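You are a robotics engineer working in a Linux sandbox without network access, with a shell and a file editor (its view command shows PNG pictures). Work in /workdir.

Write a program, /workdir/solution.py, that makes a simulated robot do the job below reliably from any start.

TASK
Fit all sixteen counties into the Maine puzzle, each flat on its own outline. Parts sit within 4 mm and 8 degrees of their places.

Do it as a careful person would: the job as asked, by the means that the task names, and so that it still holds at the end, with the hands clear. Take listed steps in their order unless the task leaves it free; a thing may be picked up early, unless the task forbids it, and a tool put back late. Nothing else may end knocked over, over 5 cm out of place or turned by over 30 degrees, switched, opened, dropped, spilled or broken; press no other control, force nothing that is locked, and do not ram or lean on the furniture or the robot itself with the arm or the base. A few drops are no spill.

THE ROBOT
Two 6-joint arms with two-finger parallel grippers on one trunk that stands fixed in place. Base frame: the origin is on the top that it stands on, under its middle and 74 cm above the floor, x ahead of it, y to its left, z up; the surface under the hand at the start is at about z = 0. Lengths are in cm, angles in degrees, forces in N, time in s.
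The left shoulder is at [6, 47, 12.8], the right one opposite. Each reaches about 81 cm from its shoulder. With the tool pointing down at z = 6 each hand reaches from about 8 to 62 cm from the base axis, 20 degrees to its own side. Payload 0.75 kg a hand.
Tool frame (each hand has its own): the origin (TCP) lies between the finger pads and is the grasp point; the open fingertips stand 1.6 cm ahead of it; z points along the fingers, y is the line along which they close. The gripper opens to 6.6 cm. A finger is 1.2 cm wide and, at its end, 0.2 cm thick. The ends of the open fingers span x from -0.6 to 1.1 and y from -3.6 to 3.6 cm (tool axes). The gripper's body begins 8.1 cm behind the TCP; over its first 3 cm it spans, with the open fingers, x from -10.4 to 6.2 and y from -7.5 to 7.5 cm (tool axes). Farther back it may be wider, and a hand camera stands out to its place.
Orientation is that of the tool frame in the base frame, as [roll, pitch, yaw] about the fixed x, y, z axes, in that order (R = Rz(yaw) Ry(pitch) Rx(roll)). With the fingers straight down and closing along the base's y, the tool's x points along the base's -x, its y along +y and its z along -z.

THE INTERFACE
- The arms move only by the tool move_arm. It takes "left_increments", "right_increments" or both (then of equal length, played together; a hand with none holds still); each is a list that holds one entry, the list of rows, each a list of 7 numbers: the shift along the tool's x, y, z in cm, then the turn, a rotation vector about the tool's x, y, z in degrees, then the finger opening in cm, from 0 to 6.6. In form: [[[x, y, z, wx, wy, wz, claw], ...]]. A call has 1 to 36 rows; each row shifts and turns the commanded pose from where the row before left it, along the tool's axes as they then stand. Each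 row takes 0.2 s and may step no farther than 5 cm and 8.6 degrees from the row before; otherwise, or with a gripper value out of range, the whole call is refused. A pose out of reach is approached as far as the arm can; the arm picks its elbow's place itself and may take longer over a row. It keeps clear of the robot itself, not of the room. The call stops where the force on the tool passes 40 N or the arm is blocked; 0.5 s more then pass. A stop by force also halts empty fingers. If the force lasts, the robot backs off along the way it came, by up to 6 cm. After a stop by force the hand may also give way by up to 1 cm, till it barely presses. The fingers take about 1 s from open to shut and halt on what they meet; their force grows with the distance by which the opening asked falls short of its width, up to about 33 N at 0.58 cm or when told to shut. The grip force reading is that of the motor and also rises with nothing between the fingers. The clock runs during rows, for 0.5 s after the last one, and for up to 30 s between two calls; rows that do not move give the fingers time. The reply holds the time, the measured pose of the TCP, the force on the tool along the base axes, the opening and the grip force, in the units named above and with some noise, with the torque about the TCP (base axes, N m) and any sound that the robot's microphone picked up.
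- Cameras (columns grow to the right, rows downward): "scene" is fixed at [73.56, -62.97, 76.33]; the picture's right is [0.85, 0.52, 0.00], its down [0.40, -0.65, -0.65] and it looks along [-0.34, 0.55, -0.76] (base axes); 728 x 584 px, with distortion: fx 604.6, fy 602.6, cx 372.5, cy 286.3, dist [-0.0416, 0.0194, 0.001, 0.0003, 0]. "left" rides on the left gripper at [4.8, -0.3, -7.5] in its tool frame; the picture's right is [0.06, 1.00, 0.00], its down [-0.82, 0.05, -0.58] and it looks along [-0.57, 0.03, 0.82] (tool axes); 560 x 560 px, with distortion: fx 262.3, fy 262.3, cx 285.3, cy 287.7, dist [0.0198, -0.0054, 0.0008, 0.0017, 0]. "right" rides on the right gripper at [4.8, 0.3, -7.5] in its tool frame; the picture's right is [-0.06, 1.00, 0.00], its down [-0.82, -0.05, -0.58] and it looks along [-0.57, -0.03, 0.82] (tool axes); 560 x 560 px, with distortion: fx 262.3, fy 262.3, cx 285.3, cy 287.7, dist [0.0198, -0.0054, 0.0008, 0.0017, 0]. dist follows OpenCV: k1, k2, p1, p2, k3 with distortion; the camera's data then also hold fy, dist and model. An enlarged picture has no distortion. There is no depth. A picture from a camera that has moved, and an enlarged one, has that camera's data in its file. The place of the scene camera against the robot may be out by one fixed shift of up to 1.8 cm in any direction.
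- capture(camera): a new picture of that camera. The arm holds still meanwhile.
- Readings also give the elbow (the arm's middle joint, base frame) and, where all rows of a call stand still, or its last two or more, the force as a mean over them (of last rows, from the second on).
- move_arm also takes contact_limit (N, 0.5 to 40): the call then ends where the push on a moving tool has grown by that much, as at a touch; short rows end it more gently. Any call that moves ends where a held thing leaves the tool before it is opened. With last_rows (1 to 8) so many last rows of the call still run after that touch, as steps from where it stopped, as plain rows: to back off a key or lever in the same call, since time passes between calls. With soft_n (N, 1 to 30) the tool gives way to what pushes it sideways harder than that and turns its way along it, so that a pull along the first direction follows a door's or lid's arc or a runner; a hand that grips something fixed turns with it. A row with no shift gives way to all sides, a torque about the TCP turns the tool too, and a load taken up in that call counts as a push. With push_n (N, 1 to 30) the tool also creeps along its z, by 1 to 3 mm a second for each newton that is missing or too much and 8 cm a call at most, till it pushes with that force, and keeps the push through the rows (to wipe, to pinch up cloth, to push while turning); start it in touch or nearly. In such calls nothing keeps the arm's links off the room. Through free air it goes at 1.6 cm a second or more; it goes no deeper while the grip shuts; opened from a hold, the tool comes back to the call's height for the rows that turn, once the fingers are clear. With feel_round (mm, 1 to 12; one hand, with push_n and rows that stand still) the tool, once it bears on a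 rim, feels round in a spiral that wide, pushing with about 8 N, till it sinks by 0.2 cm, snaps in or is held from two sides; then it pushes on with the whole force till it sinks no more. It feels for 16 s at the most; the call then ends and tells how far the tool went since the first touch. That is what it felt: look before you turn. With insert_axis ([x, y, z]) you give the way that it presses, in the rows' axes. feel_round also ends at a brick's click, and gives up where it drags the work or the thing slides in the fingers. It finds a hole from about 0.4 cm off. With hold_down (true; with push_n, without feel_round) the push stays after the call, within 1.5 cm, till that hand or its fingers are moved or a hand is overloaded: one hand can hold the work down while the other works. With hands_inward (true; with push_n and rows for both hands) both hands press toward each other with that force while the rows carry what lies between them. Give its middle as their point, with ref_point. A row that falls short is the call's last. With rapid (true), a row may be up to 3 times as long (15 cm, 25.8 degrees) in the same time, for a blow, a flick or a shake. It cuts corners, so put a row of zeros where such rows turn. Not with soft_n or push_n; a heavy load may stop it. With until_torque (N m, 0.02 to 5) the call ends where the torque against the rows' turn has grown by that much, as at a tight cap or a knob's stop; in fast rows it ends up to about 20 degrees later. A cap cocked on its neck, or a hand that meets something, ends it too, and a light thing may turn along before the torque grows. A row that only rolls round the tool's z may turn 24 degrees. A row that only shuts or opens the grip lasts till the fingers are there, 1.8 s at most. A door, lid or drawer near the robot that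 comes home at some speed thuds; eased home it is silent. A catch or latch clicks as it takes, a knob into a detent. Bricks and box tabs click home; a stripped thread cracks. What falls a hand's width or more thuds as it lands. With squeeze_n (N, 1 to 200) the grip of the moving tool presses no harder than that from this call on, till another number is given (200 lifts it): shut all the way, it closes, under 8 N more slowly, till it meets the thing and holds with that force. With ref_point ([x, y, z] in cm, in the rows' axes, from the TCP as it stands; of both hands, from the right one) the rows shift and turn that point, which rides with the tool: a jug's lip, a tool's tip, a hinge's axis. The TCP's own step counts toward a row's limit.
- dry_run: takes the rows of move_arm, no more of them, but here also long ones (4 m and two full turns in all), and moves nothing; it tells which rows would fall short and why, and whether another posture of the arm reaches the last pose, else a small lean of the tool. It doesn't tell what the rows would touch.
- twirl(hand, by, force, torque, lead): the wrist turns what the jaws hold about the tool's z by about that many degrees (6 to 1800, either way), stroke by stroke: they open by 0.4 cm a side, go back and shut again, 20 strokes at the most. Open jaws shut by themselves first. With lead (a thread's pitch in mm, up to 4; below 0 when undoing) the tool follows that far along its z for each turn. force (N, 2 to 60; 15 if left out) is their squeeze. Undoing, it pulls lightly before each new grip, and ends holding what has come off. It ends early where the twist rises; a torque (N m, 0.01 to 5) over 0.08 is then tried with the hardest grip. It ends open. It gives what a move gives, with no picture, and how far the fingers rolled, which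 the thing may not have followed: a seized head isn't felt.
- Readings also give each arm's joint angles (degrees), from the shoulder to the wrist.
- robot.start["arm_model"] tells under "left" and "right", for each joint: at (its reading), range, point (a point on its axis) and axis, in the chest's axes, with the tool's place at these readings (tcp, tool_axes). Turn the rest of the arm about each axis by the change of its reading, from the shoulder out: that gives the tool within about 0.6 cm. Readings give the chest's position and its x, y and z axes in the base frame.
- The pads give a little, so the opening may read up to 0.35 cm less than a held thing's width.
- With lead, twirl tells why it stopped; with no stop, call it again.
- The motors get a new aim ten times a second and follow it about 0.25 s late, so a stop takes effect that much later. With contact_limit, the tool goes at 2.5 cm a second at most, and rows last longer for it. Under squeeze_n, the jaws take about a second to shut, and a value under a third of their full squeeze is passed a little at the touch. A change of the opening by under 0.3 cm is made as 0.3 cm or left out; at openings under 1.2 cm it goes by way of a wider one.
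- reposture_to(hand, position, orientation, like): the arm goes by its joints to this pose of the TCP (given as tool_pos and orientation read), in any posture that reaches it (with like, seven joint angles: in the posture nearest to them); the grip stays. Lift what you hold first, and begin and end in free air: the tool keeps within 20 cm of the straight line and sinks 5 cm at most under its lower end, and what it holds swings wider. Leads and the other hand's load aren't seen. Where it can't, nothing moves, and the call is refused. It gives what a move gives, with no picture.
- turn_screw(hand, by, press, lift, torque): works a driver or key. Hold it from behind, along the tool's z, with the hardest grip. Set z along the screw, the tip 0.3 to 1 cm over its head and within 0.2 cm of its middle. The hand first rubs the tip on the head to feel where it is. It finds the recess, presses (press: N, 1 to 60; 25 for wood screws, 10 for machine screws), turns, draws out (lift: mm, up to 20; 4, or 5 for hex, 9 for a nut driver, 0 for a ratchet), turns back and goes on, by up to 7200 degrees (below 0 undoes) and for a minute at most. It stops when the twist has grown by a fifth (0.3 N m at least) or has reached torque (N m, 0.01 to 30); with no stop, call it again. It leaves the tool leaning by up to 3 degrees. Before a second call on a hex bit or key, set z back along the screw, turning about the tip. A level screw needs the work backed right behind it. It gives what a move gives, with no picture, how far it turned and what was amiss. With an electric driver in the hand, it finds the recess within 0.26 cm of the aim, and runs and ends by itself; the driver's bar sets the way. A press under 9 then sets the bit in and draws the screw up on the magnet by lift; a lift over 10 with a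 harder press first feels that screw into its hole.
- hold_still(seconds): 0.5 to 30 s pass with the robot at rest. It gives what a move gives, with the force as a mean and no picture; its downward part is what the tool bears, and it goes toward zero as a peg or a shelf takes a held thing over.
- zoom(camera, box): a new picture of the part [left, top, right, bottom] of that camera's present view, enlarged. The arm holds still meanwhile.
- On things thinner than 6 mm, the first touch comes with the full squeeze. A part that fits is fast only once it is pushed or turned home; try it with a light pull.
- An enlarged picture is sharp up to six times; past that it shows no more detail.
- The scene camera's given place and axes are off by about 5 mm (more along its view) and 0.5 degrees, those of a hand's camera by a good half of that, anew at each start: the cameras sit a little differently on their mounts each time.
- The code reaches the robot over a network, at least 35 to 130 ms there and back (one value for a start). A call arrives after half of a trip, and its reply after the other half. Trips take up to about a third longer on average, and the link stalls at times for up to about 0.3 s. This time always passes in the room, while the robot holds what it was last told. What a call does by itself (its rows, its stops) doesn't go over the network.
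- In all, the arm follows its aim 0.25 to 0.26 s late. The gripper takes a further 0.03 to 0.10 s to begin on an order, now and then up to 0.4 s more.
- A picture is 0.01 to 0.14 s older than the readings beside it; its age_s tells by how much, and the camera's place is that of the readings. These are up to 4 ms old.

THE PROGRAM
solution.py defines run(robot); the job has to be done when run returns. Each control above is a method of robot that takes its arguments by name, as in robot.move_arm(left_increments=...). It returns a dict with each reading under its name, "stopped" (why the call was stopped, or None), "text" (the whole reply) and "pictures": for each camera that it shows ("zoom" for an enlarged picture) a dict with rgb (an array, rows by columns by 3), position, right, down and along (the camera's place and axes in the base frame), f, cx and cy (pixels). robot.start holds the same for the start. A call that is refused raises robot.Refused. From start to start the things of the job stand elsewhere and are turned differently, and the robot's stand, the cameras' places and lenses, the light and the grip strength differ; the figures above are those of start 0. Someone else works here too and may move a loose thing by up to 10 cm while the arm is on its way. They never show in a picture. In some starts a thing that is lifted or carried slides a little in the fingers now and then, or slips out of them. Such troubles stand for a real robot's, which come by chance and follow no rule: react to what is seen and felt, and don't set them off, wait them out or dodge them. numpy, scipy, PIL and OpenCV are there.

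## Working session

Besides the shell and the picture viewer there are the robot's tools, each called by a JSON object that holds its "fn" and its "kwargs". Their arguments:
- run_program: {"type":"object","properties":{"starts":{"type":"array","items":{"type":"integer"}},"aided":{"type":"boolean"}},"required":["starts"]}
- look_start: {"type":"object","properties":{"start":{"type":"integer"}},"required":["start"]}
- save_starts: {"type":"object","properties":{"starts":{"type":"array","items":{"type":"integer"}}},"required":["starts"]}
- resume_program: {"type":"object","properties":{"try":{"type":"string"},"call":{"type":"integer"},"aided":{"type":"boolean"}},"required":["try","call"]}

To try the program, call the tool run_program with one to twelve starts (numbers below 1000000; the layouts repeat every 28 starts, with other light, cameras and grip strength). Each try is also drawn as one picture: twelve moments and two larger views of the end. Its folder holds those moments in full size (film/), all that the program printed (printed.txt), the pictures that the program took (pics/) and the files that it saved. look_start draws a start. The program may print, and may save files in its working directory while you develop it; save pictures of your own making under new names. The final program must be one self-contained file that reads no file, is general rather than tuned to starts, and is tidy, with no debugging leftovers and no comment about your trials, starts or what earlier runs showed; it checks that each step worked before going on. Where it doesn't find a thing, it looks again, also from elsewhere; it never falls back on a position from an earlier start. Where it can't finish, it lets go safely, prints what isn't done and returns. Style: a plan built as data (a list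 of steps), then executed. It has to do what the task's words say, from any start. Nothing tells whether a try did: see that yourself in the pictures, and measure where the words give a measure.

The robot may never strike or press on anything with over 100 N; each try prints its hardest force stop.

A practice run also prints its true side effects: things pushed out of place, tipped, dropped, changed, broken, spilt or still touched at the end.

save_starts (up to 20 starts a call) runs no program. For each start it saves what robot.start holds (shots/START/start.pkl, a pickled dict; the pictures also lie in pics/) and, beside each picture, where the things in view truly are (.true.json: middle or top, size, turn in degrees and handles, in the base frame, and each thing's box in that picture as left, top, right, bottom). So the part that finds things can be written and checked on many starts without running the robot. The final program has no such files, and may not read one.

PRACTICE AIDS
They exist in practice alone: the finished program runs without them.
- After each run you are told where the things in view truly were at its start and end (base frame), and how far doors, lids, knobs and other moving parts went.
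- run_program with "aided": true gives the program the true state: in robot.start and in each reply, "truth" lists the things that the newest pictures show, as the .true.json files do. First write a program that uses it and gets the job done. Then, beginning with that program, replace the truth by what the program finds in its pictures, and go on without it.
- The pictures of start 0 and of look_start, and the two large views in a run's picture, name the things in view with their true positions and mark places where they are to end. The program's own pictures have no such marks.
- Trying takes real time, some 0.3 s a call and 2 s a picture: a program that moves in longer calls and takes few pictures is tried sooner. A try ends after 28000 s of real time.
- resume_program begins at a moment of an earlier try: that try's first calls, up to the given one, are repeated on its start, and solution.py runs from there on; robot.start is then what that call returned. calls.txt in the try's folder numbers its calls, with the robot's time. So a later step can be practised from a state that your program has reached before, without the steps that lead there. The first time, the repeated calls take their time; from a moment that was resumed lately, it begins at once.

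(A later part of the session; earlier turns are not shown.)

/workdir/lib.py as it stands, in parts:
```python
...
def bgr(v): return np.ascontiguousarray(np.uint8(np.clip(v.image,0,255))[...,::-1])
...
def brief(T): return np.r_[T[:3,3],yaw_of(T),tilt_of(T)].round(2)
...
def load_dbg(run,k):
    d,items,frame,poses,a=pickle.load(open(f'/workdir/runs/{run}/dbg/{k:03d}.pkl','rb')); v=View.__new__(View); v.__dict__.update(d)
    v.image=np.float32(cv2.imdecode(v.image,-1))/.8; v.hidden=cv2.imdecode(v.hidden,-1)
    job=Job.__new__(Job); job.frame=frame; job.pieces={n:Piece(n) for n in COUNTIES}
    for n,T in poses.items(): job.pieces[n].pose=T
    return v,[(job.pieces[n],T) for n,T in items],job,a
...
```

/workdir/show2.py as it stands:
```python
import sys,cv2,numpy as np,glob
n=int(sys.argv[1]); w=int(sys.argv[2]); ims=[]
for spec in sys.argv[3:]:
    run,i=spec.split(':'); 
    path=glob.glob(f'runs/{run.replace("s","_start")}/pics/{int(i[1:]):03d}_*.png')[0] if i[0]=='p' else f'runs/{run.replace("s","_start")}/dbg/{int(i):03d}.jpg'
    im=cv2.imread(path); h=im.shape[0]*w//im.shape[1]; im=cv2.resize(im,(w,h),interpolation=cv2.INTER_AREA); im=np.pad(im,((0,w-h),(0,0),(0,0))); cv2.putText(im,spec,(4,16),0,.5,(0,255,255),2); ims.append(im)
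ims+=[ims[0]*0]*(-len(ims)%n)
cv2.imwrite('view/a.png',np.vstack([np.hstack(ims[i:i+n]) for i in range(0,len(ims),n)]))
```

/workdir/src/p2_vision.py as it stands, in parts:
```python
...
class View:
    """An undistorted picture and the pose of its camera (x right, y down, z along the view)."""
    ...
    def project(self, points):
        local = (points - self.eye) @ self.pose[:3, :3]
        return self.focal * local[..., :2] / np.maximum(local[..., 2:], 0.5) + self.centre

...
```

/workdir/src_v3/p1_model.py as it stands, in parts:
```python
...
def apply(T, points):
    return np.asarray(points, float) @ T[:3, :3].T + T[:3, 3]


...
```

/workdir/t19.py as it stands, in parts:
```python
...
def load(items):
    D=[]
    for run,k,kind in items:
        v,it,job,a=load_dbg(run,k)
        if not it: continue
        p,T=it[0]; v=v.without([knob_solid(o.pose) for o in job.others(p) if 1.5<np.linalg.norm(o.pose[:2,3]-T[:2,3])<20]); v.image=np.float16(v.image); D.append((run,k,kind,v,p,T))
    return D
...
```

```bash
cd /workdir && L=runs/025_start1003/log.txt; grep -n "\] track\|\] frame " $L | awk '{print}' | grep -v "\[ *-\?0\.\(0[0-9]\?\)\? \+-\?0\.\(0[0-4]\?\)\? \+-\?0\.\(0[0-4]\?\)\? *\]" | cut -c1-120 | head -60; echo; grep -n "\] track" $L | cut -c1-100 | tr '\n' ';' | cut -c1-4000
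```

```text
10:[21] track 682 0.86 [-0.09 -1.6 -2.54] 
619:[512] track 184 0.79 [-0.01 -0.3  0. ] 
621:[514] frame 67 0.71 [ 0.28 -0.01 -0.01] 
641:[524] frame 68 0.72 [ 0.24 0.  -0. ] 
652:[532] frame 67 0.72 [ 0.2  0.  -0.01] 
664:[537] frame 56 0.68 [0.26 0.01 0.01] 
671:[541] frame 55 0.68 [ 0.31 -0.01 0. ] 
714:[570] frame 62 0.9 [ 0.1 -0.01 -0.01] 
720:[574] frame 62 0.86 [ 0.1 -0.01 -0.01] 
744:[601] track 73 0.84 [ 0.01 0.31 -0.01] 
867:[702] track 116 0.72 [-0.03 -0.31 -0. ] 
977:[771] frame 49 0.89 [-0.09 -0.06 -0. ] 
987:[775] frame 50 0.85 [-0.09 -0.06 -0. ] 
1002:[787] track 109 0.8 [-0.12 -0.05 0.02] 
1102:[846] frame 50 1.0 [-0.05 -0.06 0.02] 
1121:[854] frame 52 0.9 [-0.22 -0.19 0.08] 
1136:[858] frame 51 0.94 [-0.22 -0.19 0.08] 
1143:[861] track 145 0.76 [-0.18 0.13 0.1 ] 
1222:[911] frame 31 0.53 [-0.31 -0.02 -0.06] 
1229:[916] track 114 0.73 [-0.05 -0.32 -0.01] 
1698:[1204] frame 34 1.0 [-0.15 -0.06 0.03] 
1708:[1212] frame 35 1.0 [-0.19 -0.08 0.04] 
1713:[1216] frame 46 0.9 [-0.19 -0.08 0.04] 
1730:[1230] frame 34 1.0 [-0.2 -0.08 0.04] 
1740:[1238] frame 35 1.0 [-0.25 -0.09 0.05] 
1750:[1246] frame 34 1.0 [-0.28 -0.11 0.07] 
1754:[1250] frame 45 1.0 [-0.28 -0.11 0.07] 
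1767:[1263] frame 68 1.0 [-0.3 -0.1  0.07] 
1787:[1271] frame 73 1.0 [-0.32 -0.11 0.08] 
1799:[1279] frame 71 1.0 [-0.32 -0.11 0.08] 
1809:[1283] frame 73 0.95 [-0.31 -0.11 0.07] 
1825:[1294] frame 48 0.6 [-0.32 -0.11 0.06] 
1840:[1302] frame 43 0.69 [-0.32 -0.11 0.06] 
1848:[1306] frame 48 0.73 [-0.32 -0.11 0.07] 
1861:[1317] frame 59 0.74 [-0.29 -0.11 0.08] 
1871:[1325] frame 58 0.73 [-0.3 -0.11 0.07] 
1886:[1333] frame 57 0.72 [-0.3 -0.11 0.08] 
1892:[1337] frame 59 0.72 [-0.31 -0.11 0.07] 
1907:[1352] frame 59 0.77 [-0.32 -0.11 0.07] 
1917:[1360] frame 61 0.71 [-0.17 -0.18 0.07] 
1933:[1368] frame 62 0.78 [-0.16 -0.19 0.07] 
1939:[1372] frame 61 0.71 [-0.12 0.11 0.07] 
1954:[1383] frame 25 1.0 [-0.15 0.1  0.06] 
1966:[1386] frame 27 0.96 [-0.09 0.09 0.05] 
1970:[1390] frame 28 0.97 [-0.1  0.09 0.05] 
1983:[1401] frame 51 0.63 [-0.15 0.1  0.06] 
1993:[1406] frame 51 0.65 [-0.13 0.1  0.06] 
1997:[1410] frame 52 0.65 [-0.15 0.1  0.06] 
2009:[1421] frame 33 1.0 [-0.19 0.1  0.06] 
2019:[1429] frame 34 1.0 [-0.18 0.09 0.06] 
2023:[1433] frame 39 1.0 [-0.18 0.1  0.06] 
2041:[1444] frame 26 0.65 [-0.11 0.08 0.07] 
2053:[1451] frame 28 0.7 [-0.03 0.06 0.07] 
2060:[1455] frame 26 0.67 [-0.11 0.08 0.07] 
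2082:[1476] track 144 0.79 [-0.17 -0.19 0.07] 

6:[13] track 676 0.87 [-0.03 0.01 0.02] ;8:[16] track 532 0.85 [-0. -0. 0.] ;10:[21] track 682 0.86 [-0.09 -1.6 -2.54] ;12:[25] track 436 0.83 [ 0.02 -0.  -0. ] ;14:[28] track 392 0.83 [ 0.01 -0.  0. ] ;16:[32] track 489 0.83 [-0.02 0.  -0. ] ;18:[35] track 666 0.87 [-0.01 0.  0. ] ;20:[38] track 577 0.84 [ 0.01 -0.  0. ] ;26:[44] track 703 0.87 [0. 0. 0.] ;28:[47] track 694 0.87 [ 0.01 -0.  0. ] ;30:[50] track 631 0.86 [-0.02 0.  -0. ] ;32:[54] track 662 0.88 [ 0.02 -0.  0. ] ;34:[57] track 691 0.88 [-0.01 0.  -0. ] ;36:[61] track 684 0.88 [0. 0. 0.] ;38:[64] track 654 0.86 [-0.02 0.  -0. ] ;40:[67] track 699 0.87 [ 0.02 -0.  0. ] ;43:[69] track 701 0.87 [-0. 0. -0.] ;127:[150] track 136 0.8 [ 0. 0. -0.] ;165:[180] track 401 0.88 [ 0.01 -0.  0. ] ;221:[217] track 136 0.72 [0.01 0.  0.01] ;266:[253] track 567 0.84 [0.01 0.  0. ] ;278:[266] track 501 0.85 [-0.02 0.  -0. ] ;315:[295] track 387 0.86 [0.02 0.  0. ] ;352:[323] track 385 0.88 [0.  0.01 0.02] ;415:[367] track 343 0.87 [0.02 0.02 0.03] ;470:[406] track 306 0.85 [-0.02 0.01 0.01] ;570:[476] track 254 0.81 [0.01 0.01 0.02] ;619:[512] track 184 0.79 [-0.01 -0.3  0. ] ;692:[560] track 162 0.81 [0.  0.  0.02] ;744:[601] track 73 0.84 [ 0.01 0.31 -0.01] ;768:[622] track 109 0.91 [-0.01 0.  -0.01] ;789:[642] track 74 0.84 [-0. -0. -0.] ;867:[702] track 116 0.72 [-0.03 -0.31 -0. ] ;936:[749] track 117 0.79 [-0.01 -0.01 0.01] ;1002:[787] track 109 0.8 [-0.12 -0.05 0.02] ;1075:[831] track 106 0.74 [ 0. 0. -0.] ;1143:[861] track 145 0.76 [-0.18 0.13 0.1 ] ;1229:[916] track 114 0.73 [-0.05 -0.32 -0.01] ;1288:[950] track 136 0.66 [ 0.04 -0.02 0.02] ;1496:[1066] track 136 0.69 [-0.02 -0.02 -0. ] ;1597:[1134] track 106 0.83 [-0.02 -0.01 -0. ] ;1661:[1172] track 136 0.72 [ 0.01 -0.01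 0.01] ;2082:[1476] track 144 0.79 [-0.17 -0.19 0.07] ;2242:[1566] track 137 0.65 [-0.01 -0.  0. ] ;2271:[1592] track 137 0.65 [ 0. -0. 0.] ;2298:[1615] track 137 0.65 [-0. 0. -0.] ;2323:[1637] track 137 0.65 [0. 0. 0.] ;
```

```bash
cd /workdir && python show2.py 4 400 025s1003:130 025s1003:129 025s1003:196 025s1003:200 025s1003:205 025s1003:221 025s1003:222 025s1003:225 025s1003:181 025s1003:182 025s1003:187 025s1003:188
```

```text
(no output)
```

View /workdir/view/a.png

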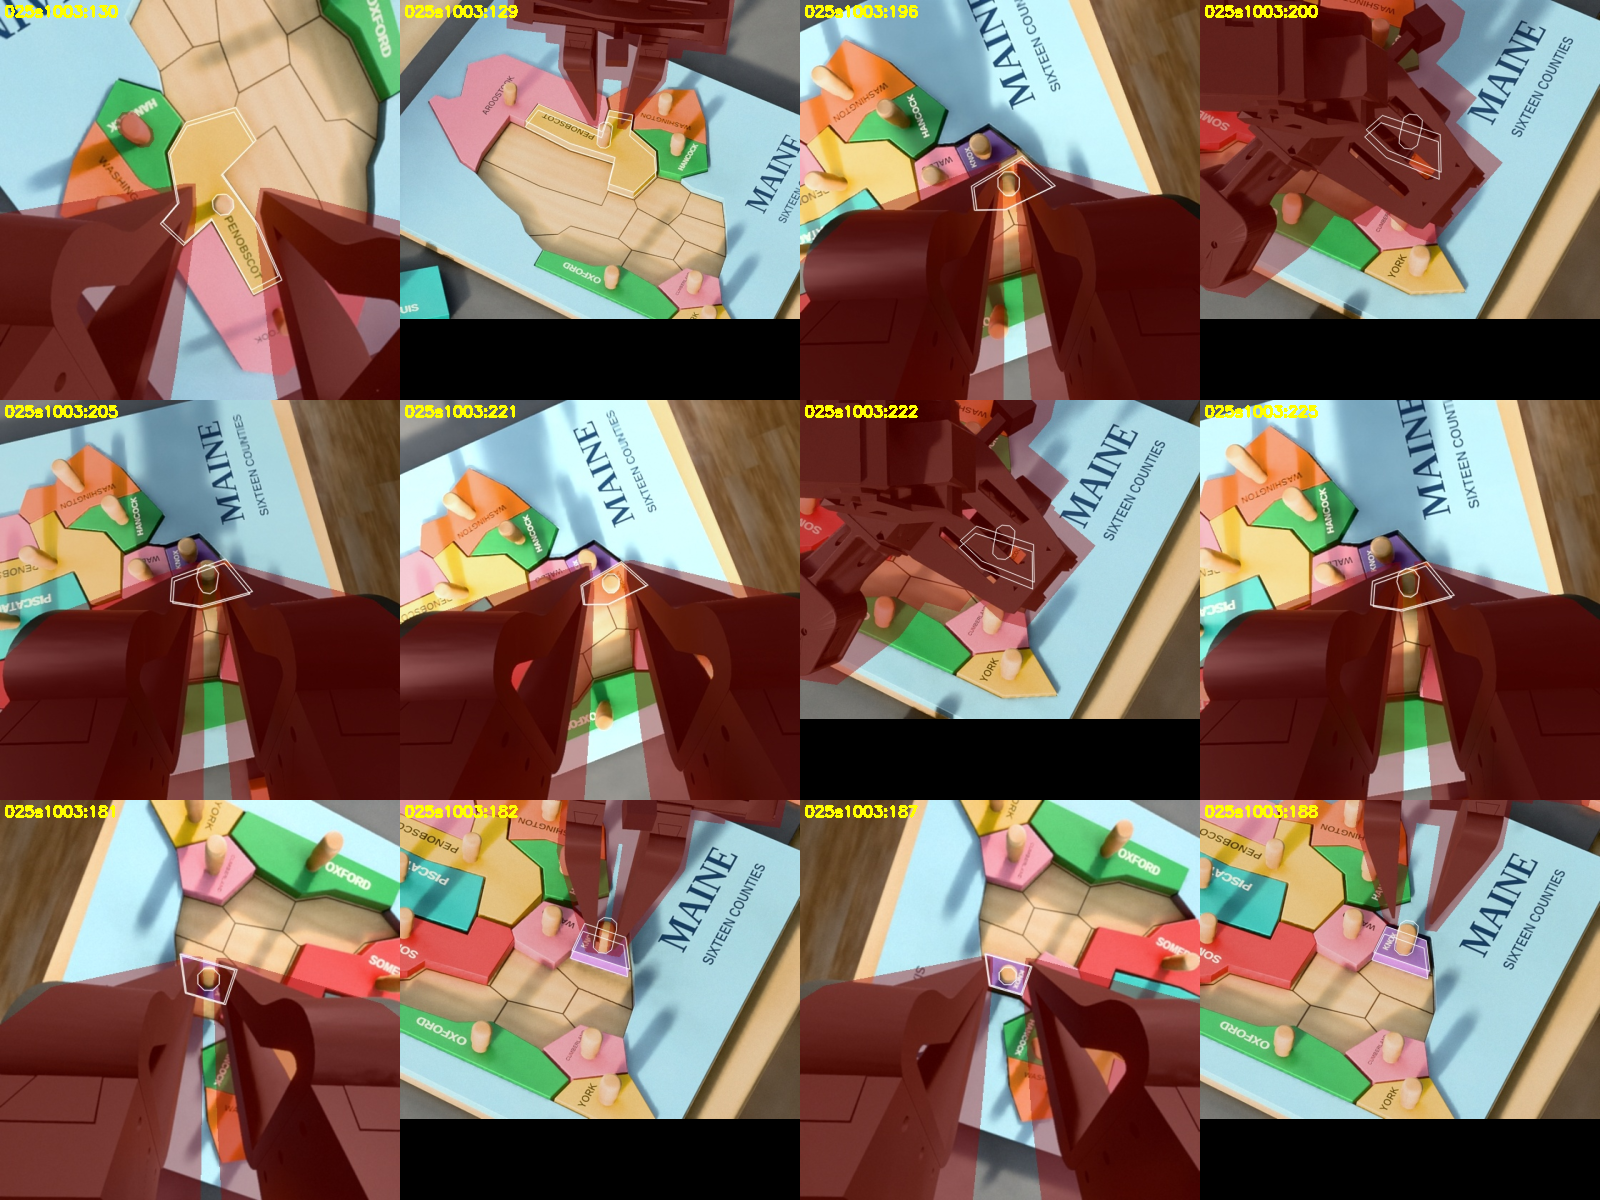

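```bash
cd /workdir && cat t28.py | head -40; cat rec.py; ls runs/025_start1003 runs/025_start1003/pics | head -30; grep -n "^51[0-3]\b\|^91[5-6]\b\|^1172\b" runs/025_start1003/calls.txt | cut -c1-200; head -3 runs/025_start1003/calls.txt | cut -c1-200
```

```text
# re-toned logged views
from t26 import *
import re,sys,t23
def toned(rgb,k): return np.float32(350*k*rgb/(350+(k-1)*rgb))
def odds(c): return c/(350-c)
def entries(run):
    L=open(f'runs/{run}/log.txt').read().splitlines(); hand=None; out=[]
    for i,l in enumerate(L):
        m=re.match(r'\[\d+\] ===== \w+ (\w+)',l)
        if m: hand=m[1]
        m=re.match(r'\[\d+\] (identify|resight|piece) (\w+) (\w+).*<(\d+)>',l)
        if m: out.append((int(m[4]),m[1],m[3] if m[1]=='identify' else hand,l))
        m=re.match(r'\[\d+\]\s+<(\d+)>',l)
        if m: out.append((int(m[1]),'wide','scene',l))
    return out
def fixes(run):
    path=f'/tmp/fix_{run}.pkl'
    if os.path.exists(path): return pickle.load(open(path,'rb'))
    J={}
    for f in glob.glob(f'runs/{run}/pics/*zoom.json'):
        j=json.load(open(f)); J.setdefault((round(j['f']),round(j['cx']),round(j['cy'])),[]).append(f[:-4]+'png')
    G={}; M={}
    for k,kind,cam,l in entries(run):
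        if kind!='identify': continue
        v,it,job,a=load_dbg(run,k); c=J.get((round(v.focal),*np.round(v.centre).astype(int)),[])
        if cam not in G and len(c)==1:
            raw=cv2.imread(c[0])[...,::-1].astype(float); m=(raw.min(2)>60)&(raw.max(2)<180); G[cam]=((v.image[m]+.6)/raw[m]).mean(0)
        v=v.without_pieces([(p,p.pose) for p in job.others()]+it,1.0)
        P=grid_points(-MAT_HALF+1,MAT_HALF-1,.5,MAT_TOP).reshape(-1,3); P=P[(signed_distance(FRAME,apply(inverse(job.frame),P))>2)&((P-v.eye)@v.pose[:3,2]>3)]
        if len(P):
            px=v.project(P)[None]; c=v.colours(px)[v.shows(px)]
            if len(c)>40: M.setdefault(cam,[]).append(np.median(c,0))
    out={}
    for cam in G:
        o=odds(np.array(M[cam])/G[cam]); out[cam]=(G[cam],np.median(o[:,1:2]/o,0))
    pickle.dump(out,open(path,'wb')); return out
def load2(run,k,cam):
    v,it,job,a=load_dbg(run,k); g,K=fixes(run)[cam]; v.image=toned(np.minimum(v.image/g,255),K); return v,it,job
RUNS=[os.path.basename(f)[3:-4] for f in sorted(glob.glob('/tmp/id_*.pkl'))]
if __name__=='__main__':
"""Development recorder: logs replies."""
class Rec:
    def __init__(s, robot, note=print):
        s._r = robot; s.start = robot.start; s.Refused = robot.Refused; s.n = 0; s.clock = 0; s.last = None; s.note = note; s.replies = []
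    def __getattr__(s, name):
        f = getattr(s._r, name)
        def call(**k):
            rep = f(**k); s.n += 1; s.last = rep
            if 'clock' in rep: s.clock = rep['clock']
            if rep.get('stopped'): s.note('STOP', name, rep['stopped'])
            return rep
        return call
runs/025_start1003:
calls.txt
dbg
drives.pkl
film
film.png
log.txt
pics
printed.txt
solution.py

runs/025_start1003/pics:
000_left.json
000_left.png
000_right.json
000_right.png
000_scene.json
000_scene.png
003_zoom.json
003_zoom.png
004_zoom.json
004_zoom.png
006_zoom.json
006_zoom.png
007_zoom.json
007_zoom.png
008_zoom.json
008_zoom.png
009_zoom.json
009_zoom.png
510:510 724.9 s move_arm
511:511 725.0 s zoom
512:512 725.1 s zoom
513:513 726.1 s move_arm
915:915 1167.2 s zoom
916:916 1167.3 s zoom
1172:1172 1480.3 s zoom
1 1.9 s reposture_to
2 4.0 s reposture_to
3 4.1 s zoom
```

```bash
cd /workdir && cat > t40.py <<'E'
from lib import *
import sys
run='025_start1003'
def scene_view(run,call,ref,gains):
    v0,_,job,_=load_dbg(run,ref)
    j=json.load(open(f'runs/{run}/pics/{call:03d}_zoom.json')); j['rgb']=cv2.imread(f'runs/{run}/pics/{call:03d}_zoom.png')[...,::-1]
    return View(j,v0.pose,np.array(gains)),job
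if __name__=='__main__':
    v,job=scene_view(run,1172,188,[.95,1,1.03])
    im=cv2.resize(bgr(v),None,fx=2,fy=2,interpolation=cv2.INTER_CUBIC)
    v0,_,job0,_=load_dbg(run,129)
    for T,col in ((job0.frame,(0,0,255)),(job.frame,(255,0,0))):
        pts=apply(T,FRAME_EDGES[0])
        for a in v.project(pts): cv2.circle(im,tuple(np.int32((2*(a+.5)-.5)*16)),20,col,-1,cv2.LINE_AA,4)
    cv2.imwrite('view/a.png',im); print(brief(job0.frame),brief(job.frame))
E
python t40.py
```

```text
Traceback (most recent call last):
  File "/workdir/t40.py", line 9, in <module>
    v,job=scene_view(run,1172,188,[.95,1,1.03])
          ~~~~~~~~~~^^^^^^^^^^^^^^^^^^^^^^^^^^^
  File "/workdir/t40.py", line 6, in scene_view
    j=json.load(open(f'runs/{run}/pics/{call:03d}_zoom.json')); j['rgb']=cv2.imread(f'runs/{run}/pics/{call:03d}_zoom.png')[...,::-1]
                ~~~~^^^^^^^^^^^^^^^^^^^^^^^^^^^^^^^^^^^^^^^^^
FileNotFoundError: [Errno 2] No such file or directory: 'runs/025_start1003/pics/1172_zoom.json'
```

View /workdir/view/a.png

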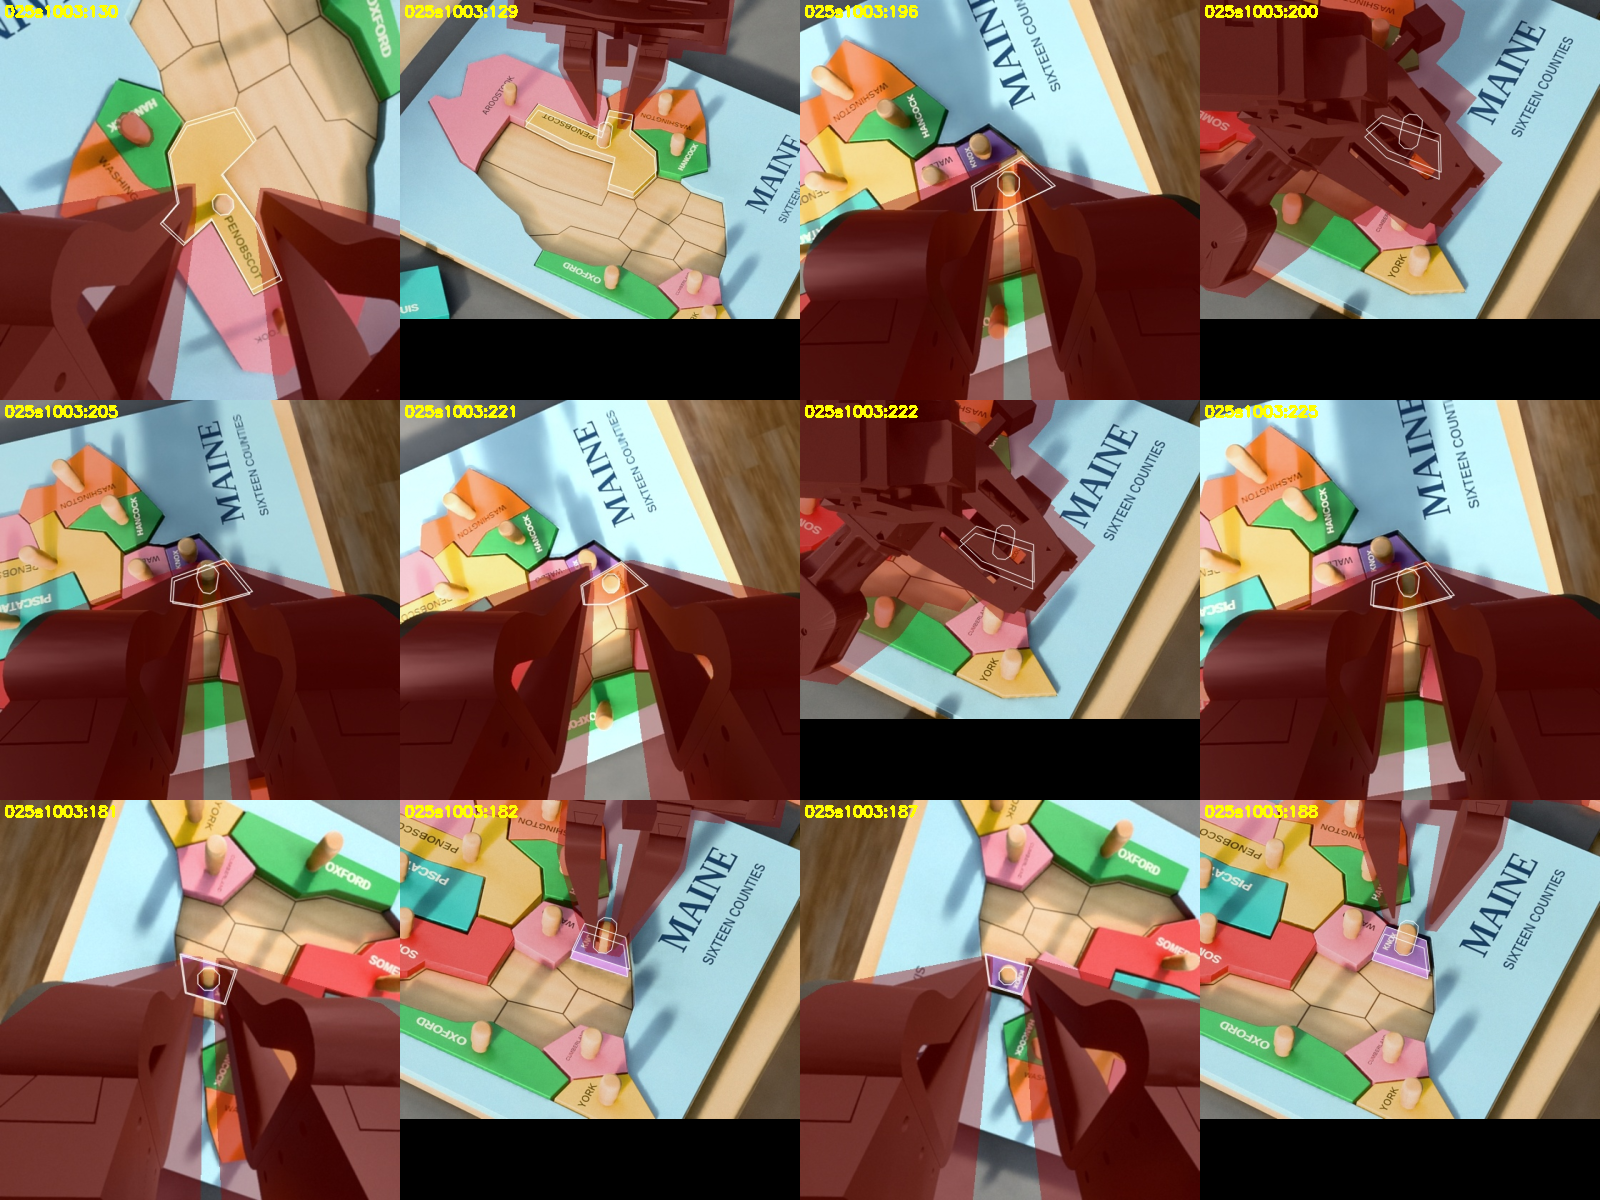

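```bash
cd /workdir && ls runs/025_start1003/pics | grep png | sort -n | tail -5; ls runs/025_start1003/pics | grep -c png; grep -c zoom runs/025_start1003/calls.txt; grep zoom runs/025_start1003/calls.txt | head -12; ls runs/025_start1003/pics | grep png | sort -n | head -16; cat runs/025_start1003/pics/003_zoom.json
```

```text
1720_zoom.png
1723_zoom.png
1724_zoom.png
1725_zoom.png
1726_zoom.png
673
670
3 4.1 s zoom
4 5.5 s zoom
5 5.6 s zoom
6 5.7 s zoom
7 5.7 s zoom
8 5.8 s zoom
10 8.1 s zoom
12 10.7 s zoom
13 10.8 s zoom
15 13.3 s zoom
16 13.3 s zoom
18 18.3 s zoom
000_left.png
000_right.png
000_scene.png
003_zoom.png
004_zoom.png
006_zoom.png
007_zoom.png
008_zoom.png
009_zoom.png
011_zoom.png
014_zoom.png
015_zoom.png
017_zoom.png
018_zoom.png
021_zoom.png
022_zoom.png
{"position": [72.93, -55.07, 83.08], "right": [0.8465, 0.5323, 0.0], "down": [0.4272, -0.6793, -0.5967], "along": [-0.3176, 0.5052, -0.8024], "f": 520.9, "cx": 371.8, "cy": 285.5, "age_s": 0.034}
```

```bash
cd /workdir && cat > t40.py <<'E'
from lib import *
import sys,re
def pic_of(run,call):
    z=[int(l.split()[0]) for l in open(f'runs/{run}/calls.txt') if 'zoom' in l]
    P=sorted(glob.glob(f'runs/{run}/pics/*_zoom.png'),key=lambda f:int(os.path.basename(f).split('_')[0]))
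    f=P[z.index(call)]; j=json.load(open(f[:-3]+'json')); j['rgb']=cv2.imread(f)[...,::-1]; return j
def scene_view(run,call,ref,gains):
    v0,_,job,_=load_dbg(run,ref)
    return View(pic_of(run,call),v0.pose,np.array(gains)),job
if __name__=='__main__':
    run='025_start1003'
    v,job=scene_view(run,1172,188,[.95,1,1.03])
    im=cv2.resize(bgr(v),None,fx=2,fy=2,interpolation=cv2.INTER_CUBIC)
    v0,_,job0,_=load_dbg(run,129)
    for T,col in ((job0.frame,(0,0,255)),(job.frame,(255,0,0))):
        pts=apply(T,FRAME_EDGES[0])
        for a in v.project(pts): cv2.circle(im,tuple(np.int32((2*(a+.5)-.5)*16)),20,col,-1,cv2.LINE_AA,4)
    cv2.imwrite('view/a.png',im); print(brief(job0.frame),brief(job.frame))
E
python t40.py
```

```text
[-1.64 -2.55  0.   -0.12  0.  ] [-1.94 -2.53  0.   -0.14  0.  ]
```

View /workdir/view/a.png

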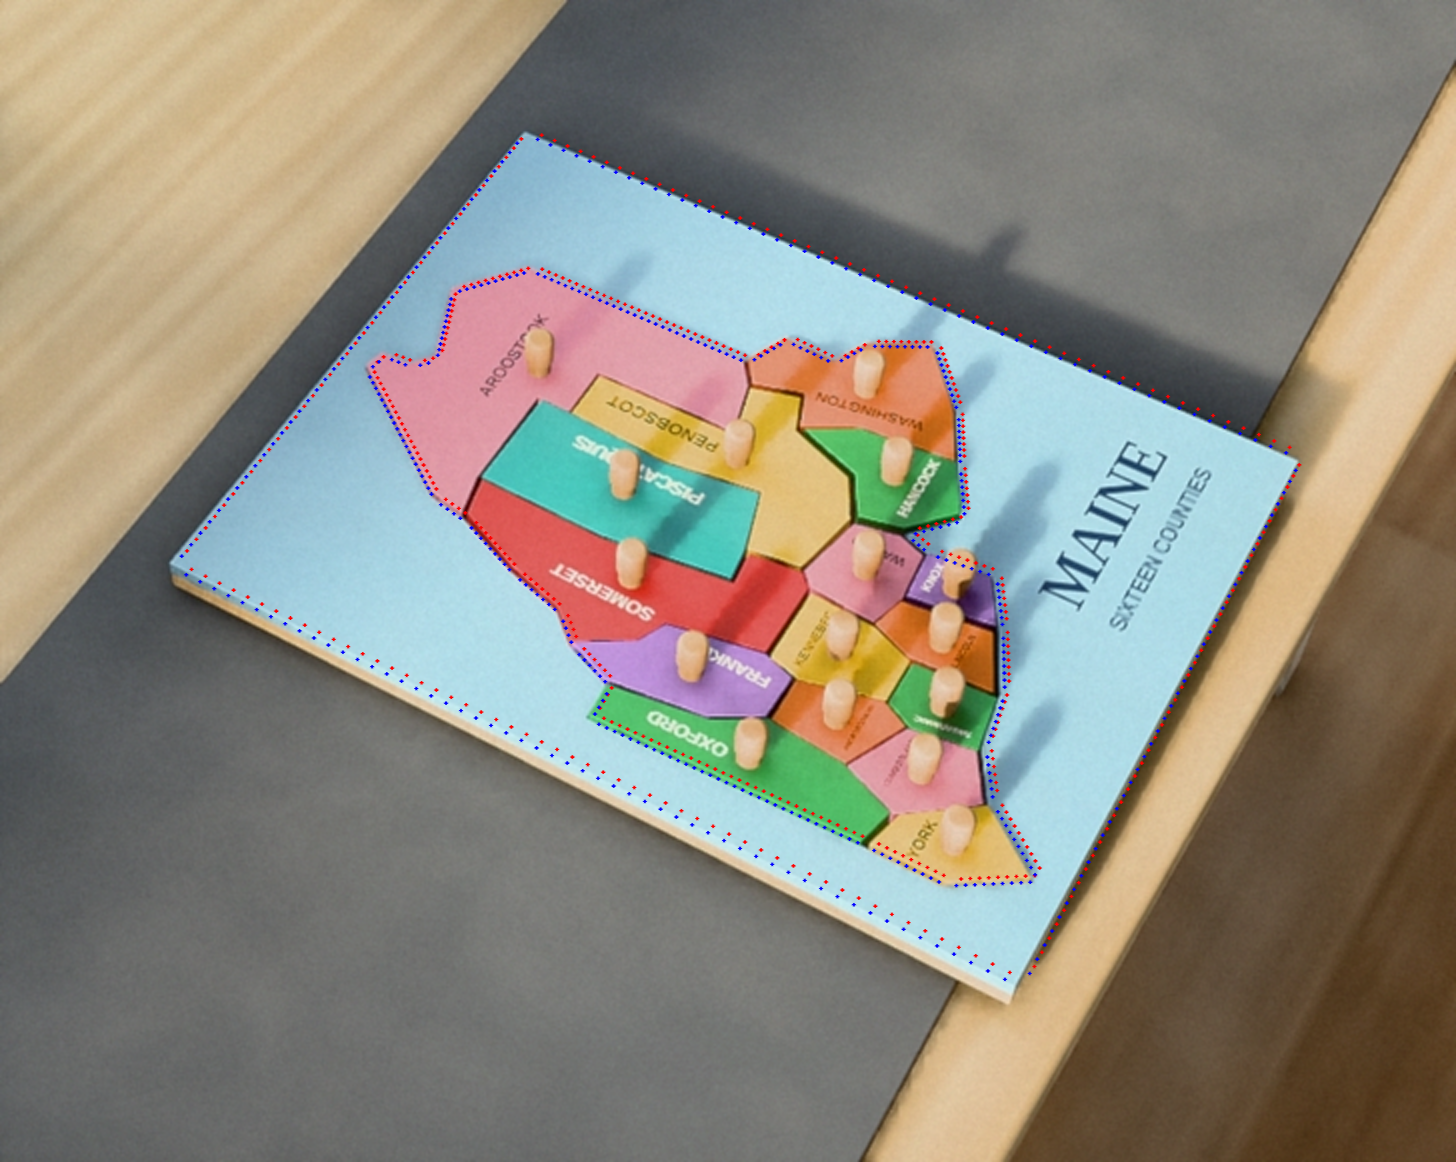

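```bash
cd /workdir && L=runs/025_start1005/log.txt; grep -n "York" $L | head -24 | cut -c1-170; awk '/STEP fit Knox/{f=1} f{print} /STEP fit Lincoln/{if(f)exit}' $L | grep -v "   e \|flat" | cut -c1-180; grep review runs/025_start1001/log.txt | head -17 | cut -c1-100
```

```text
59:[82] identify York scene (89, 0.97, array([ 33.47, -14.27,   0.58,  55.79,   1.29]))  <16>
77:[97] ===== York left lean 10 cost 6.3 [ 3. 24. 0. 60. 0.] 
78:[100] identify York left (87, 0.99, array([ 33.41, -14.18,   0.62,  55.57,   3.74]))  <27>
80:[102] resight York 78 1.0 [ 0.06 -0.73 0.21 0.02 -0.  -0.04]  <28>
85:[108] resight York 42 0.95 [-0.38 1.37 -0.1  0.05 -0.02 -0.17]  <29>
87:[112] ===== York right lean 42 cost 3.3 False 
88:[116] identify York right (74, 0.74, array([ 2.83, 24.  ,  0.13, 59.57,  3.87]))  <30>
90:[116] SETBACK fit York York is gone 
92:[120] identify York scene (85, 0.93, array([ 3.  , 24.14, -0.14, 59.99,  1.17]))  <31>
93:[120] ===== York right lean 42 cost 3.2 False 
94:[123] identify York right (65, 0.72, array([ 2.85, 24.01,  0.07, 59.45,  3.5 ]))  <32>
96:[123] SETBACK fit York York is gone 
98:[127] identify York scene (86, 0.95, array([ 2.99, 24.09, -0.1 , 59.47,  0.69]))  <33>
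99:[127] ===== York right lean 42 cost 3.2 False 
100:[130] identify York right (72, 0.73, array([ 2.81, 23.99,  0.15, 59.54,  4.55]))  <34>
102:[130] SETBACK fit York York is gone 
104:[134] identify York scene (87, 0.96, array([ 2.99, 24.12, -0.12, 59.69,  1.01]))  <35>
105:[134] ===== York right lean 42 cost 3.2 False 
106:[137] identify York right (70, 0.74, array([ 2.81, 23.98,  0.17, 59.61,  5.2 ]))  <36>
109:[139] resight York 71 0.9 [ 0.89 -0.6  0.04 0.01 -0.01 -0.03]  <37>
113:[143] resight York 39 1.0 [-0.82 -0.11 -0.92 -0.02 -0.04 0.1 ]  <38>
142:[162] STEP fit York True 301 
168:[194]       flat York 84 0.89 [0.18 0.03 0.05] [-0.2  0.01 0.03] 
996:[859] review York 0.97 True True [ 0.32 0.  -0.16] 
[595] STEP fit Knox True 831 
[595] ===== Lincoln left lean 28 cost 13.0 [ 3. 21. 0. 30. 0.] 
[600] identify Lincoln left (80, 0.98, array([ 19.8 , -15.53,   0.74,  49.99,   0.21]))  <186>
[602] resight Lincoln 68 1.0 [-0.76 0.03 -0.11 -0.01 0.02 -0.06]  <187>
[604] at grasp [ 0.29 -0.13 -0.26 0.02 0.  0.11] 
[605] width 0.97 
[607] resight Lincoln 34 1.0 [-0.03 -0.12 -0.15 -0.03 0.02 -0.05]  <188>
[611] ===== Lincoln right lean 42 cost 8.8 False 
[615] identify Lincoln right (61, 0.72, array([ 2.91, 20.82, -0.15, 29.58,  3.05]))  <189>
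[615]    askew (60, 0.75, array([ 2.8 , 20.85,  0.15, 29.69,  6.8 ])) 
[615] SETBACK fit Lincoln Lincoln is gone 
[617] track 212 0.85 [ 0.02 -0.01 0.03] 
[619] identify Lincoln scene (67, 0.84, array([ 2.98, 20.92, -0.04, 29.89,  0.92]))  <190>
[619]    askew (68, 0.85, array([ 2.86, 20.62,  0.29, 29.68,  1.12])) 
[619] ===== Lincoln right lean 42 cost 8.8 False 
[622] identify Lincoln right (61, 0.9, array([ 2.96, 20.83, -0.14, 29.77,  2.07]))  <191>
[622]    askew (54, 0.87, array([ 2.79, 20.84,  0.45, 30.09,  0.65])) 
[624] resight Lincoln 47 0.87 [-0.37 0.88 0.13 -0.  -0.04 0.05]  <192>
[625] at grasp [-0.25 0.04 -0.03 0.04 -0.02 0.17] 
[626] width 0.95 
[628] resight Lincoln 15 1.0 [-0.37 -0.23 0.97 0.02 0.01 0.04]  <193>
[629] resight Lincoln 14 1.0 [-0.13 -0.11 0.92 0.03 0.01 0.02]  <194>
[630] track 168 1.0 [-0. -0. -0.] 
[633] frame 53 1.0 [ 0.01 -0.  -0.02] 
[634] camera 417 0.94 [-0.  -0.11 -0.02 -0.  0.07 0.06] elbow 34 
[634] piece 2 22 0.49 vs goal [-0.61 0.4 -0.71 -1.  0.28 1.05] change [-0.39 -0.09 -1.04 0.01 0.09 0.09]  <195>
[634] piece 2 29 0.64 vs goal [-0.46 0.14 -1.6 -1.08 0.32 0.85] change [-0.24 -0.35 -1.92 -0.07 0.13 -0.11]  <196>
[634]  <197>
[634] way in [-1.  0.1] 0.28 
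[635] hover [ 1.58 -0.14 1.25 0.07 0.05 0. ] 
[636] lowered [ 1.72 -0.37 0.49 -0.04 0.05 0.32] 
[637] frame 45 0.96 [-0.01 -0.  -0.02] 
[638] camera 382 0.94 [ 0.04 -0.12 -0.06 0.  0.07 0.08] elbow 33 
[638] piece 2 30 0.67 vs goal [-2.02 0.02 -0.42 -0.95 0.33 -0.39] change [-0.39 -0.27 -0.  0.05 0.25 -0.07]  <198>
[638]  <199>
[645] frame 45 1.0 [-0.02 0.01 -0.02] 
[646] camera 351 0.92 [-0.06 -0.06 0.07 -0.02 0.12 0.08] elbow 22 
[646] piece 2 24 0.51 vs goal [-0.51 -1.63 -1.34 -0.13 -0.05 0.08] change [ 0.53 -0.3 -1.14 -0.05 -0.11 0.01]  <200>
[646] piece 2 25 0.53 vs goal [-0.51 -1.75 -1.49 -0.12 -0.04 0.06] change [ 0.54 -0.42 -1.29 -0.04 -0.09 0. ]  <201>
[646] piece 1 12 0.92 vs goal [-0.87 -1.06 -1.34 0.03 0.05 0.06] change [ 0.18 0.26 -1.14 0.11 -0.  -0.01]  <202>
[646] piece 1 12 0.92 vs goal [-0.87 -1.06 -1.35 0.03 0.05 0.06] change [ 0.17 0.26 -1.14 0.11 -0.  -0.01]  <203>
[646]  <204>
[646] SETBACK fit Lincoln Lincoln is not where it should be 
[650] ===== Lincoln right lean 42 cost 7.2 False 
[655] identify Lincoln right (58, 0.69, array([ 2.78, 20.96, -0.14, 25.45,  2.32]))  <205>
[655]    askew (65, 0.8, array([ 2.48, 21.19,  1.17, 27.12, 13.04])) 
[655] SETBACK fit Lincoln Lincoln is gone 
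[657] track 212 0.85 [ 0.01 0.01 -0. ] 
[659] identify Lincoln scene (60, 0.76, array([ 2.84, 21.02, -0.02, 25.79,  1.06]))  <206>
[659]    askew (61, 0.76, array([ 2.69, 20.67,  0.37, 25.86,  1.15])) 
[659] ===== Lincoln right lean 42 cost 7.2 False 
[662] identify Lincoln right (64, 0.75, array([ 2.77, 20.96, -0.16, 25.27,  3.28]))  <207>
[662]    askew (61, 0.77, array([ 2.67, 21.  ,  0.13, 25.59,  6.34])) 
[665] resight Lincoln 53 0.63 [-0.93 -0.8  1.12 -0.01 0.02 0.07]  <208>
[667] at grasp [-0.27 0.02 0.49 0.02 -0.01 0.12] 
[668] width 0.97 
[670] resight Lincoln 34 0.97 [-0.29 1.27 -1.58 0.05 -0.02 0.05]  <209>
[671] track 171 0.87 [ 0. -0. -0.] 
[673] frame 71 1.0 [-0.02 0.  -0.02] 
[674] camera 219 0.97 [ 0.1 -0.06 -0.17 -0.  0.04 0.08] elbow 49 
[674] piece 2 70 0.9 vs goal [ 0.09 0.79 0.19 -1.06 0.18 0.99] change [ 0.01 0.71 0.04 -0.02 0.01 0.04]  <210>
[674]  <211>
[674] way in [-1.  0.1] 0.29 
[674] hover [-0.09 -0.79 -0.19 0.06 -0.08 -0.04] 
[675] lowered [ 0.54 -0.18 0.13 0.14 -0.03 -0.02] 
[676] frame 67 1.0 [-0.01 0.  -0.02] 
[677] camera 229 0.95 [ 0.12 0.03 -0.16 -0.02 0.05 0.09] elbow 52 
[677] piece 2 74 0.95 vs goal [-0.26 0.46 -0.01 -1.14 0.15 0.13] change [ 0.42 0.29 -0.02 -0.02 -0.01 0.09]  <212>
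[677]  <213>
[684] frame 62 1.0 [-0.01 0.01 -0.02] 
[685] camera 228 0.93 [-0.01 -0.1 -0.21 -0.03 0.05 0.07] elbow 52 
[685] piece 2 73 0.94 vs goal [-0.68 -3.25 0.92 -0.04 0.02 0.12] change [ 0.18 -0.1  0.05 -0.02 -0.03 0.09]  <214>
[685]  <215>
[688] frame 66 1.0 [-0.02 0.01 -0.02] 
[689] camera 182 0.9 [-0.02 -0.06 -0.11 -0.01 0.01 0. ] elbow 50 
[689] piece 2 101 0.89 vs goal [-2.05 0.47 2.91 -0.18 0.01 -0.08] change [-1.28 3.71 2.05 -0.15 -0.  -0.2 ]  <216>
[689]  <217>
[689] STEP fit Lincoln True 994 
[699] review York 0.84 True True [-0.15 -0.01 -0.1 ] 
[700] review Oxford 0.95 True True [-0.  -0.06 -0.02] 
[701] review Cumberland 1.0 True True [-0.05 -0.11 -0.11] 
[702] review Aroostook 1.0 True True [-0.19 0.06 0.07] 
[703] review Washington 1.0 True True [0.11 0.1 0.02] 
[704] review Hancock 0.97 True True [-0.26 0.1  0.01] 
[705] review Penobscot 0.9 True True [0.2 0.14 0.08] 
[706] review Piscataquis 1.0 True True [0.08 0.14 0.1 ] 
[707] review Somerset 0.96 True True [-0.26 0.14 0.18] 
[708] review Waldo 0.51 False False [0.56 0.06 0.39] 
[709] review Knox 1.0 True True [-0.1  0.07 0.04] 
[710] review Lincoln 1.0 True True [-1.21 0.11 -0.01] 
[711] review Sagadahoc 1.0 True True [-0.25 -0.09 -0.08] 
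[712] review Androscoggin 1.0 True True [-1.39 -0.13 -0.09] 
[713] review Kennebec 0.89 True True [0.1 0.16 0.02] 
[714] review Franklin 0.99 True True [-0.03 0.01 -0.02] 
[714] STEP review True 952 
```

```bash
cd /workdir && python show2.py 4 400 025s1005:30 025s1005:189 025s1005:195 025s1005:197 025s1005:205 025s1005:208 025s1005:216 025s1005:217; awk '/STEP fit Somerset/{f=1} f{print} /STEP fit Knox/{if(f)exit}' runs/025_start1001/log.txt | grep -v "   e " | cut -c1-170 | head -40; grep "flat Waldo" runs/025_start1001/log.txt | cut -c1-120
```

```text
[424] STEP fit Somerset True 590 
[424] ===== Waldo left lean 20 cost 1.4 False 
[429] identify Waldo left (80, 1.01, array([ 36.78,  18.53,   0.35, -71.21,   7.88]))  <133>
[431] resight Waldo 67 1.0 [-0.96 -1.18 -0.07 0.01 -0.03 -0.01]  <134>
[432] at grasp [-0.16 0.16 -0.  -0.1 -0.1 -0.13] 
[433] width 0.92 
[436] resight Waldo 44 1.0 [ 1.73 -0.36 0.29 0.01 0.01 0.07]  <135>
[437] track 224 1.0 [ 0.  -0.02 0. ] 
[439] frame 122 1.0 [0.04 0.02 0. ] 
[440] camera 428 0.96 [ 0.01 0.04 -0.01 -0.  0.03 0.04] elbow 49 
[440] piece 2 91 0.88 vs goal [ 0.76 -0.35 0.05 -0.57 -0.69 1.09] change [ 0.71 -0.46 -0.01 -0.01 0.02 -0.1 ]  <136>
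[440]  <137>
[440] way in [-0.5 -0.7] 0.29 
[440] hover [-0.76 0.35 -0.05 0.07 -0.02 -0.14] 
[441] lowered [-0.42 0.27 0.22 0.03 -0.01 -0.09] 
[442] frame 116 1.0 [ 0.01 -0.  0. ] 
[443] camera 383 0.93 [ 0.05 0.01 -0.02 0.01 0.03 0.05] elbow 51 
[443] piece 2 97 0.96 vs goal [ 0.67 -0.49 -0.34 -0.52 -0.69 0.24] change [ 0.29 -0.24 -0.13 0.01 -0.04 0.09]  <138>
[443]  <139>
[450] frame 121 1.0 [ 0. 0. -0.] 
[450]       flat Penobscot 114 0.98 [-0.07 0.  0.04] [0.17 0.05 0.07] 
[451] camera 358 0.97 [-0.01 0.05 -0.04 -0.01 -0.01 0.06] elbow 51 
[451] piece 2 99 0.97 vs goal [ 0.51 -1.03 0.67 0.02 -0.03 0.16] change [-1.96 0.77 0.57 0.  -0.1  0.1 ]  <140>
[451]  <141>
[454] frame 121 1.0 [0. 0. 0.] 
[455] camera 557 0.95 [ 0.06 -0.01 -0.03 0.01 0.03 0.05] elbow 48 
[455] piece 2 126 0.99 vs goal [ 0.11 0.14 0.3 -0.01 -0.03 0.05] change [-0.39 1.18 -0.38 -0.03 -0.  -0.11]  <142>
[455]  <143>
[455] STEP fit Waldo True 633 
[455] ===== Knox left lean 28 cost 1.8 False 
[459] identify Knox left (72, 1.01, array([ 41.48,  10.22,   0.7 , 100.5 ,   0.4 ]))  <144>
[461] resight Knox 77 1.0 [ 0.13 -0.12 -0.01 -0.02 0.  0.03]  <145>
[462] at grasp [-0.18 0.08 0.18 0.06 -0.06 -0.04] 
[463] width 0.95 
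[465] resight Knox 26 1.0 [-0.16 -0.05 -0.05 -0.01 -0.01 -0.05]  <146>
[466] track 177 1.0 [-0.05 -0.02 -0. ] 
[469] frame 95 1.0 [0.03 0.02 0. ] 
[470] camera 341 0.93 [ 0.04 -0.  -0.03 0.01 0.03 0.05] elbow 46 
[470] piece 2 55 0.86 vs goal [-0.32 -0.48 0.1 -0.85 -0.23 1.2 ] change [-0.47 -0.78 0.24 0.03 0.04 -0.02]  <147>
[470]  <148>
[494]       flat Waldo 39 1.0 [0.16 0.01 0.1 ] [ 0.76 -0.01 0.09] 
[527]       flat Waldo 8 0.47 [ 0.26 0.05 -0.05] [1.03 0.04 0.04] 
[547]       flat Waldo 11 0.22 [ 0.5  0.05 -0.04] [1.27 0.04 0.05] 
[563]       flat Waldo 46 0.53 [ 1.6 -0.02 0.3 ] [ 2.36 -0.03 0.39] 
[570]       flat Waldo 51 0.59 [ 1.69 -0.02 0.31] [ 2.45 -0.04 0.4 ] 
[577]       flat Waldo 54 0.63 [ 1.83 -0.03 0.3 ] [ 2.6 -0.05 0.39] 
[581]       flat Waldo 42 0.49 [ 1.69 -0.03 0.3 ] [ 2.46 -0.05 0.38] 
[597]       flat Waldo 53 0.62 [ 1.87 -0.03 0.3 ] [ 2.63 -0.05 0.39] 
[603]       flat Waldo 54 0.63 [ 1.69 -0.03 0.3 ] [ 2.45 -0.05 0.39] 
[607]       flat Waldo 51 0.59 [ 1.89 -0.02 0.3 ] [ 2.66 -0.04 0.39] 
[611]       flat Waldo 54 0.63 [ 1.77 -0.02 0.29] [ 2.53 -0.04 0.38] 
[645]       flat Waldo 37 0.43 [1.24 0.  0.3 ] [ 2.  -0.02 0.39] 
[655]       flat Waldo 49 0.69 [ 0.59 -0.  0.24] [ 1.35 -0.02 0.33] 
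[661]       flat Waldo 43 0.62 [ 0.24 -0.01 -0. ] [ 1.59 -0.03 0.32] 
[680]       flat Waldo 48 0.56 [ 0.2 -0. -0. ] [ 0.76 -0.03 0.34] 
[688]       flat Waldo 50 0.58 [ 0.24 -0.  0. ] [ 0.8 -0.03 0.34] 
[691]       flat Waldo 49 0.57 [ 0.11 0.01 -0.01] [ 0.67 -0.02 0.33] 
[695]       flat Waldo 52 0.61 [-0. -0. -0.] [ 0.56 -0.03 0.34] 
[708]       flat Waldo 43 0.51 [ 0.41 -0.01 -0. ] [ 0.98 -0.04 0.33] 
[771]       flat Waldo 85 1.0 [ 0.2 -0.01 -0.05] [ 0.44 -0.12 -0.14] 
```

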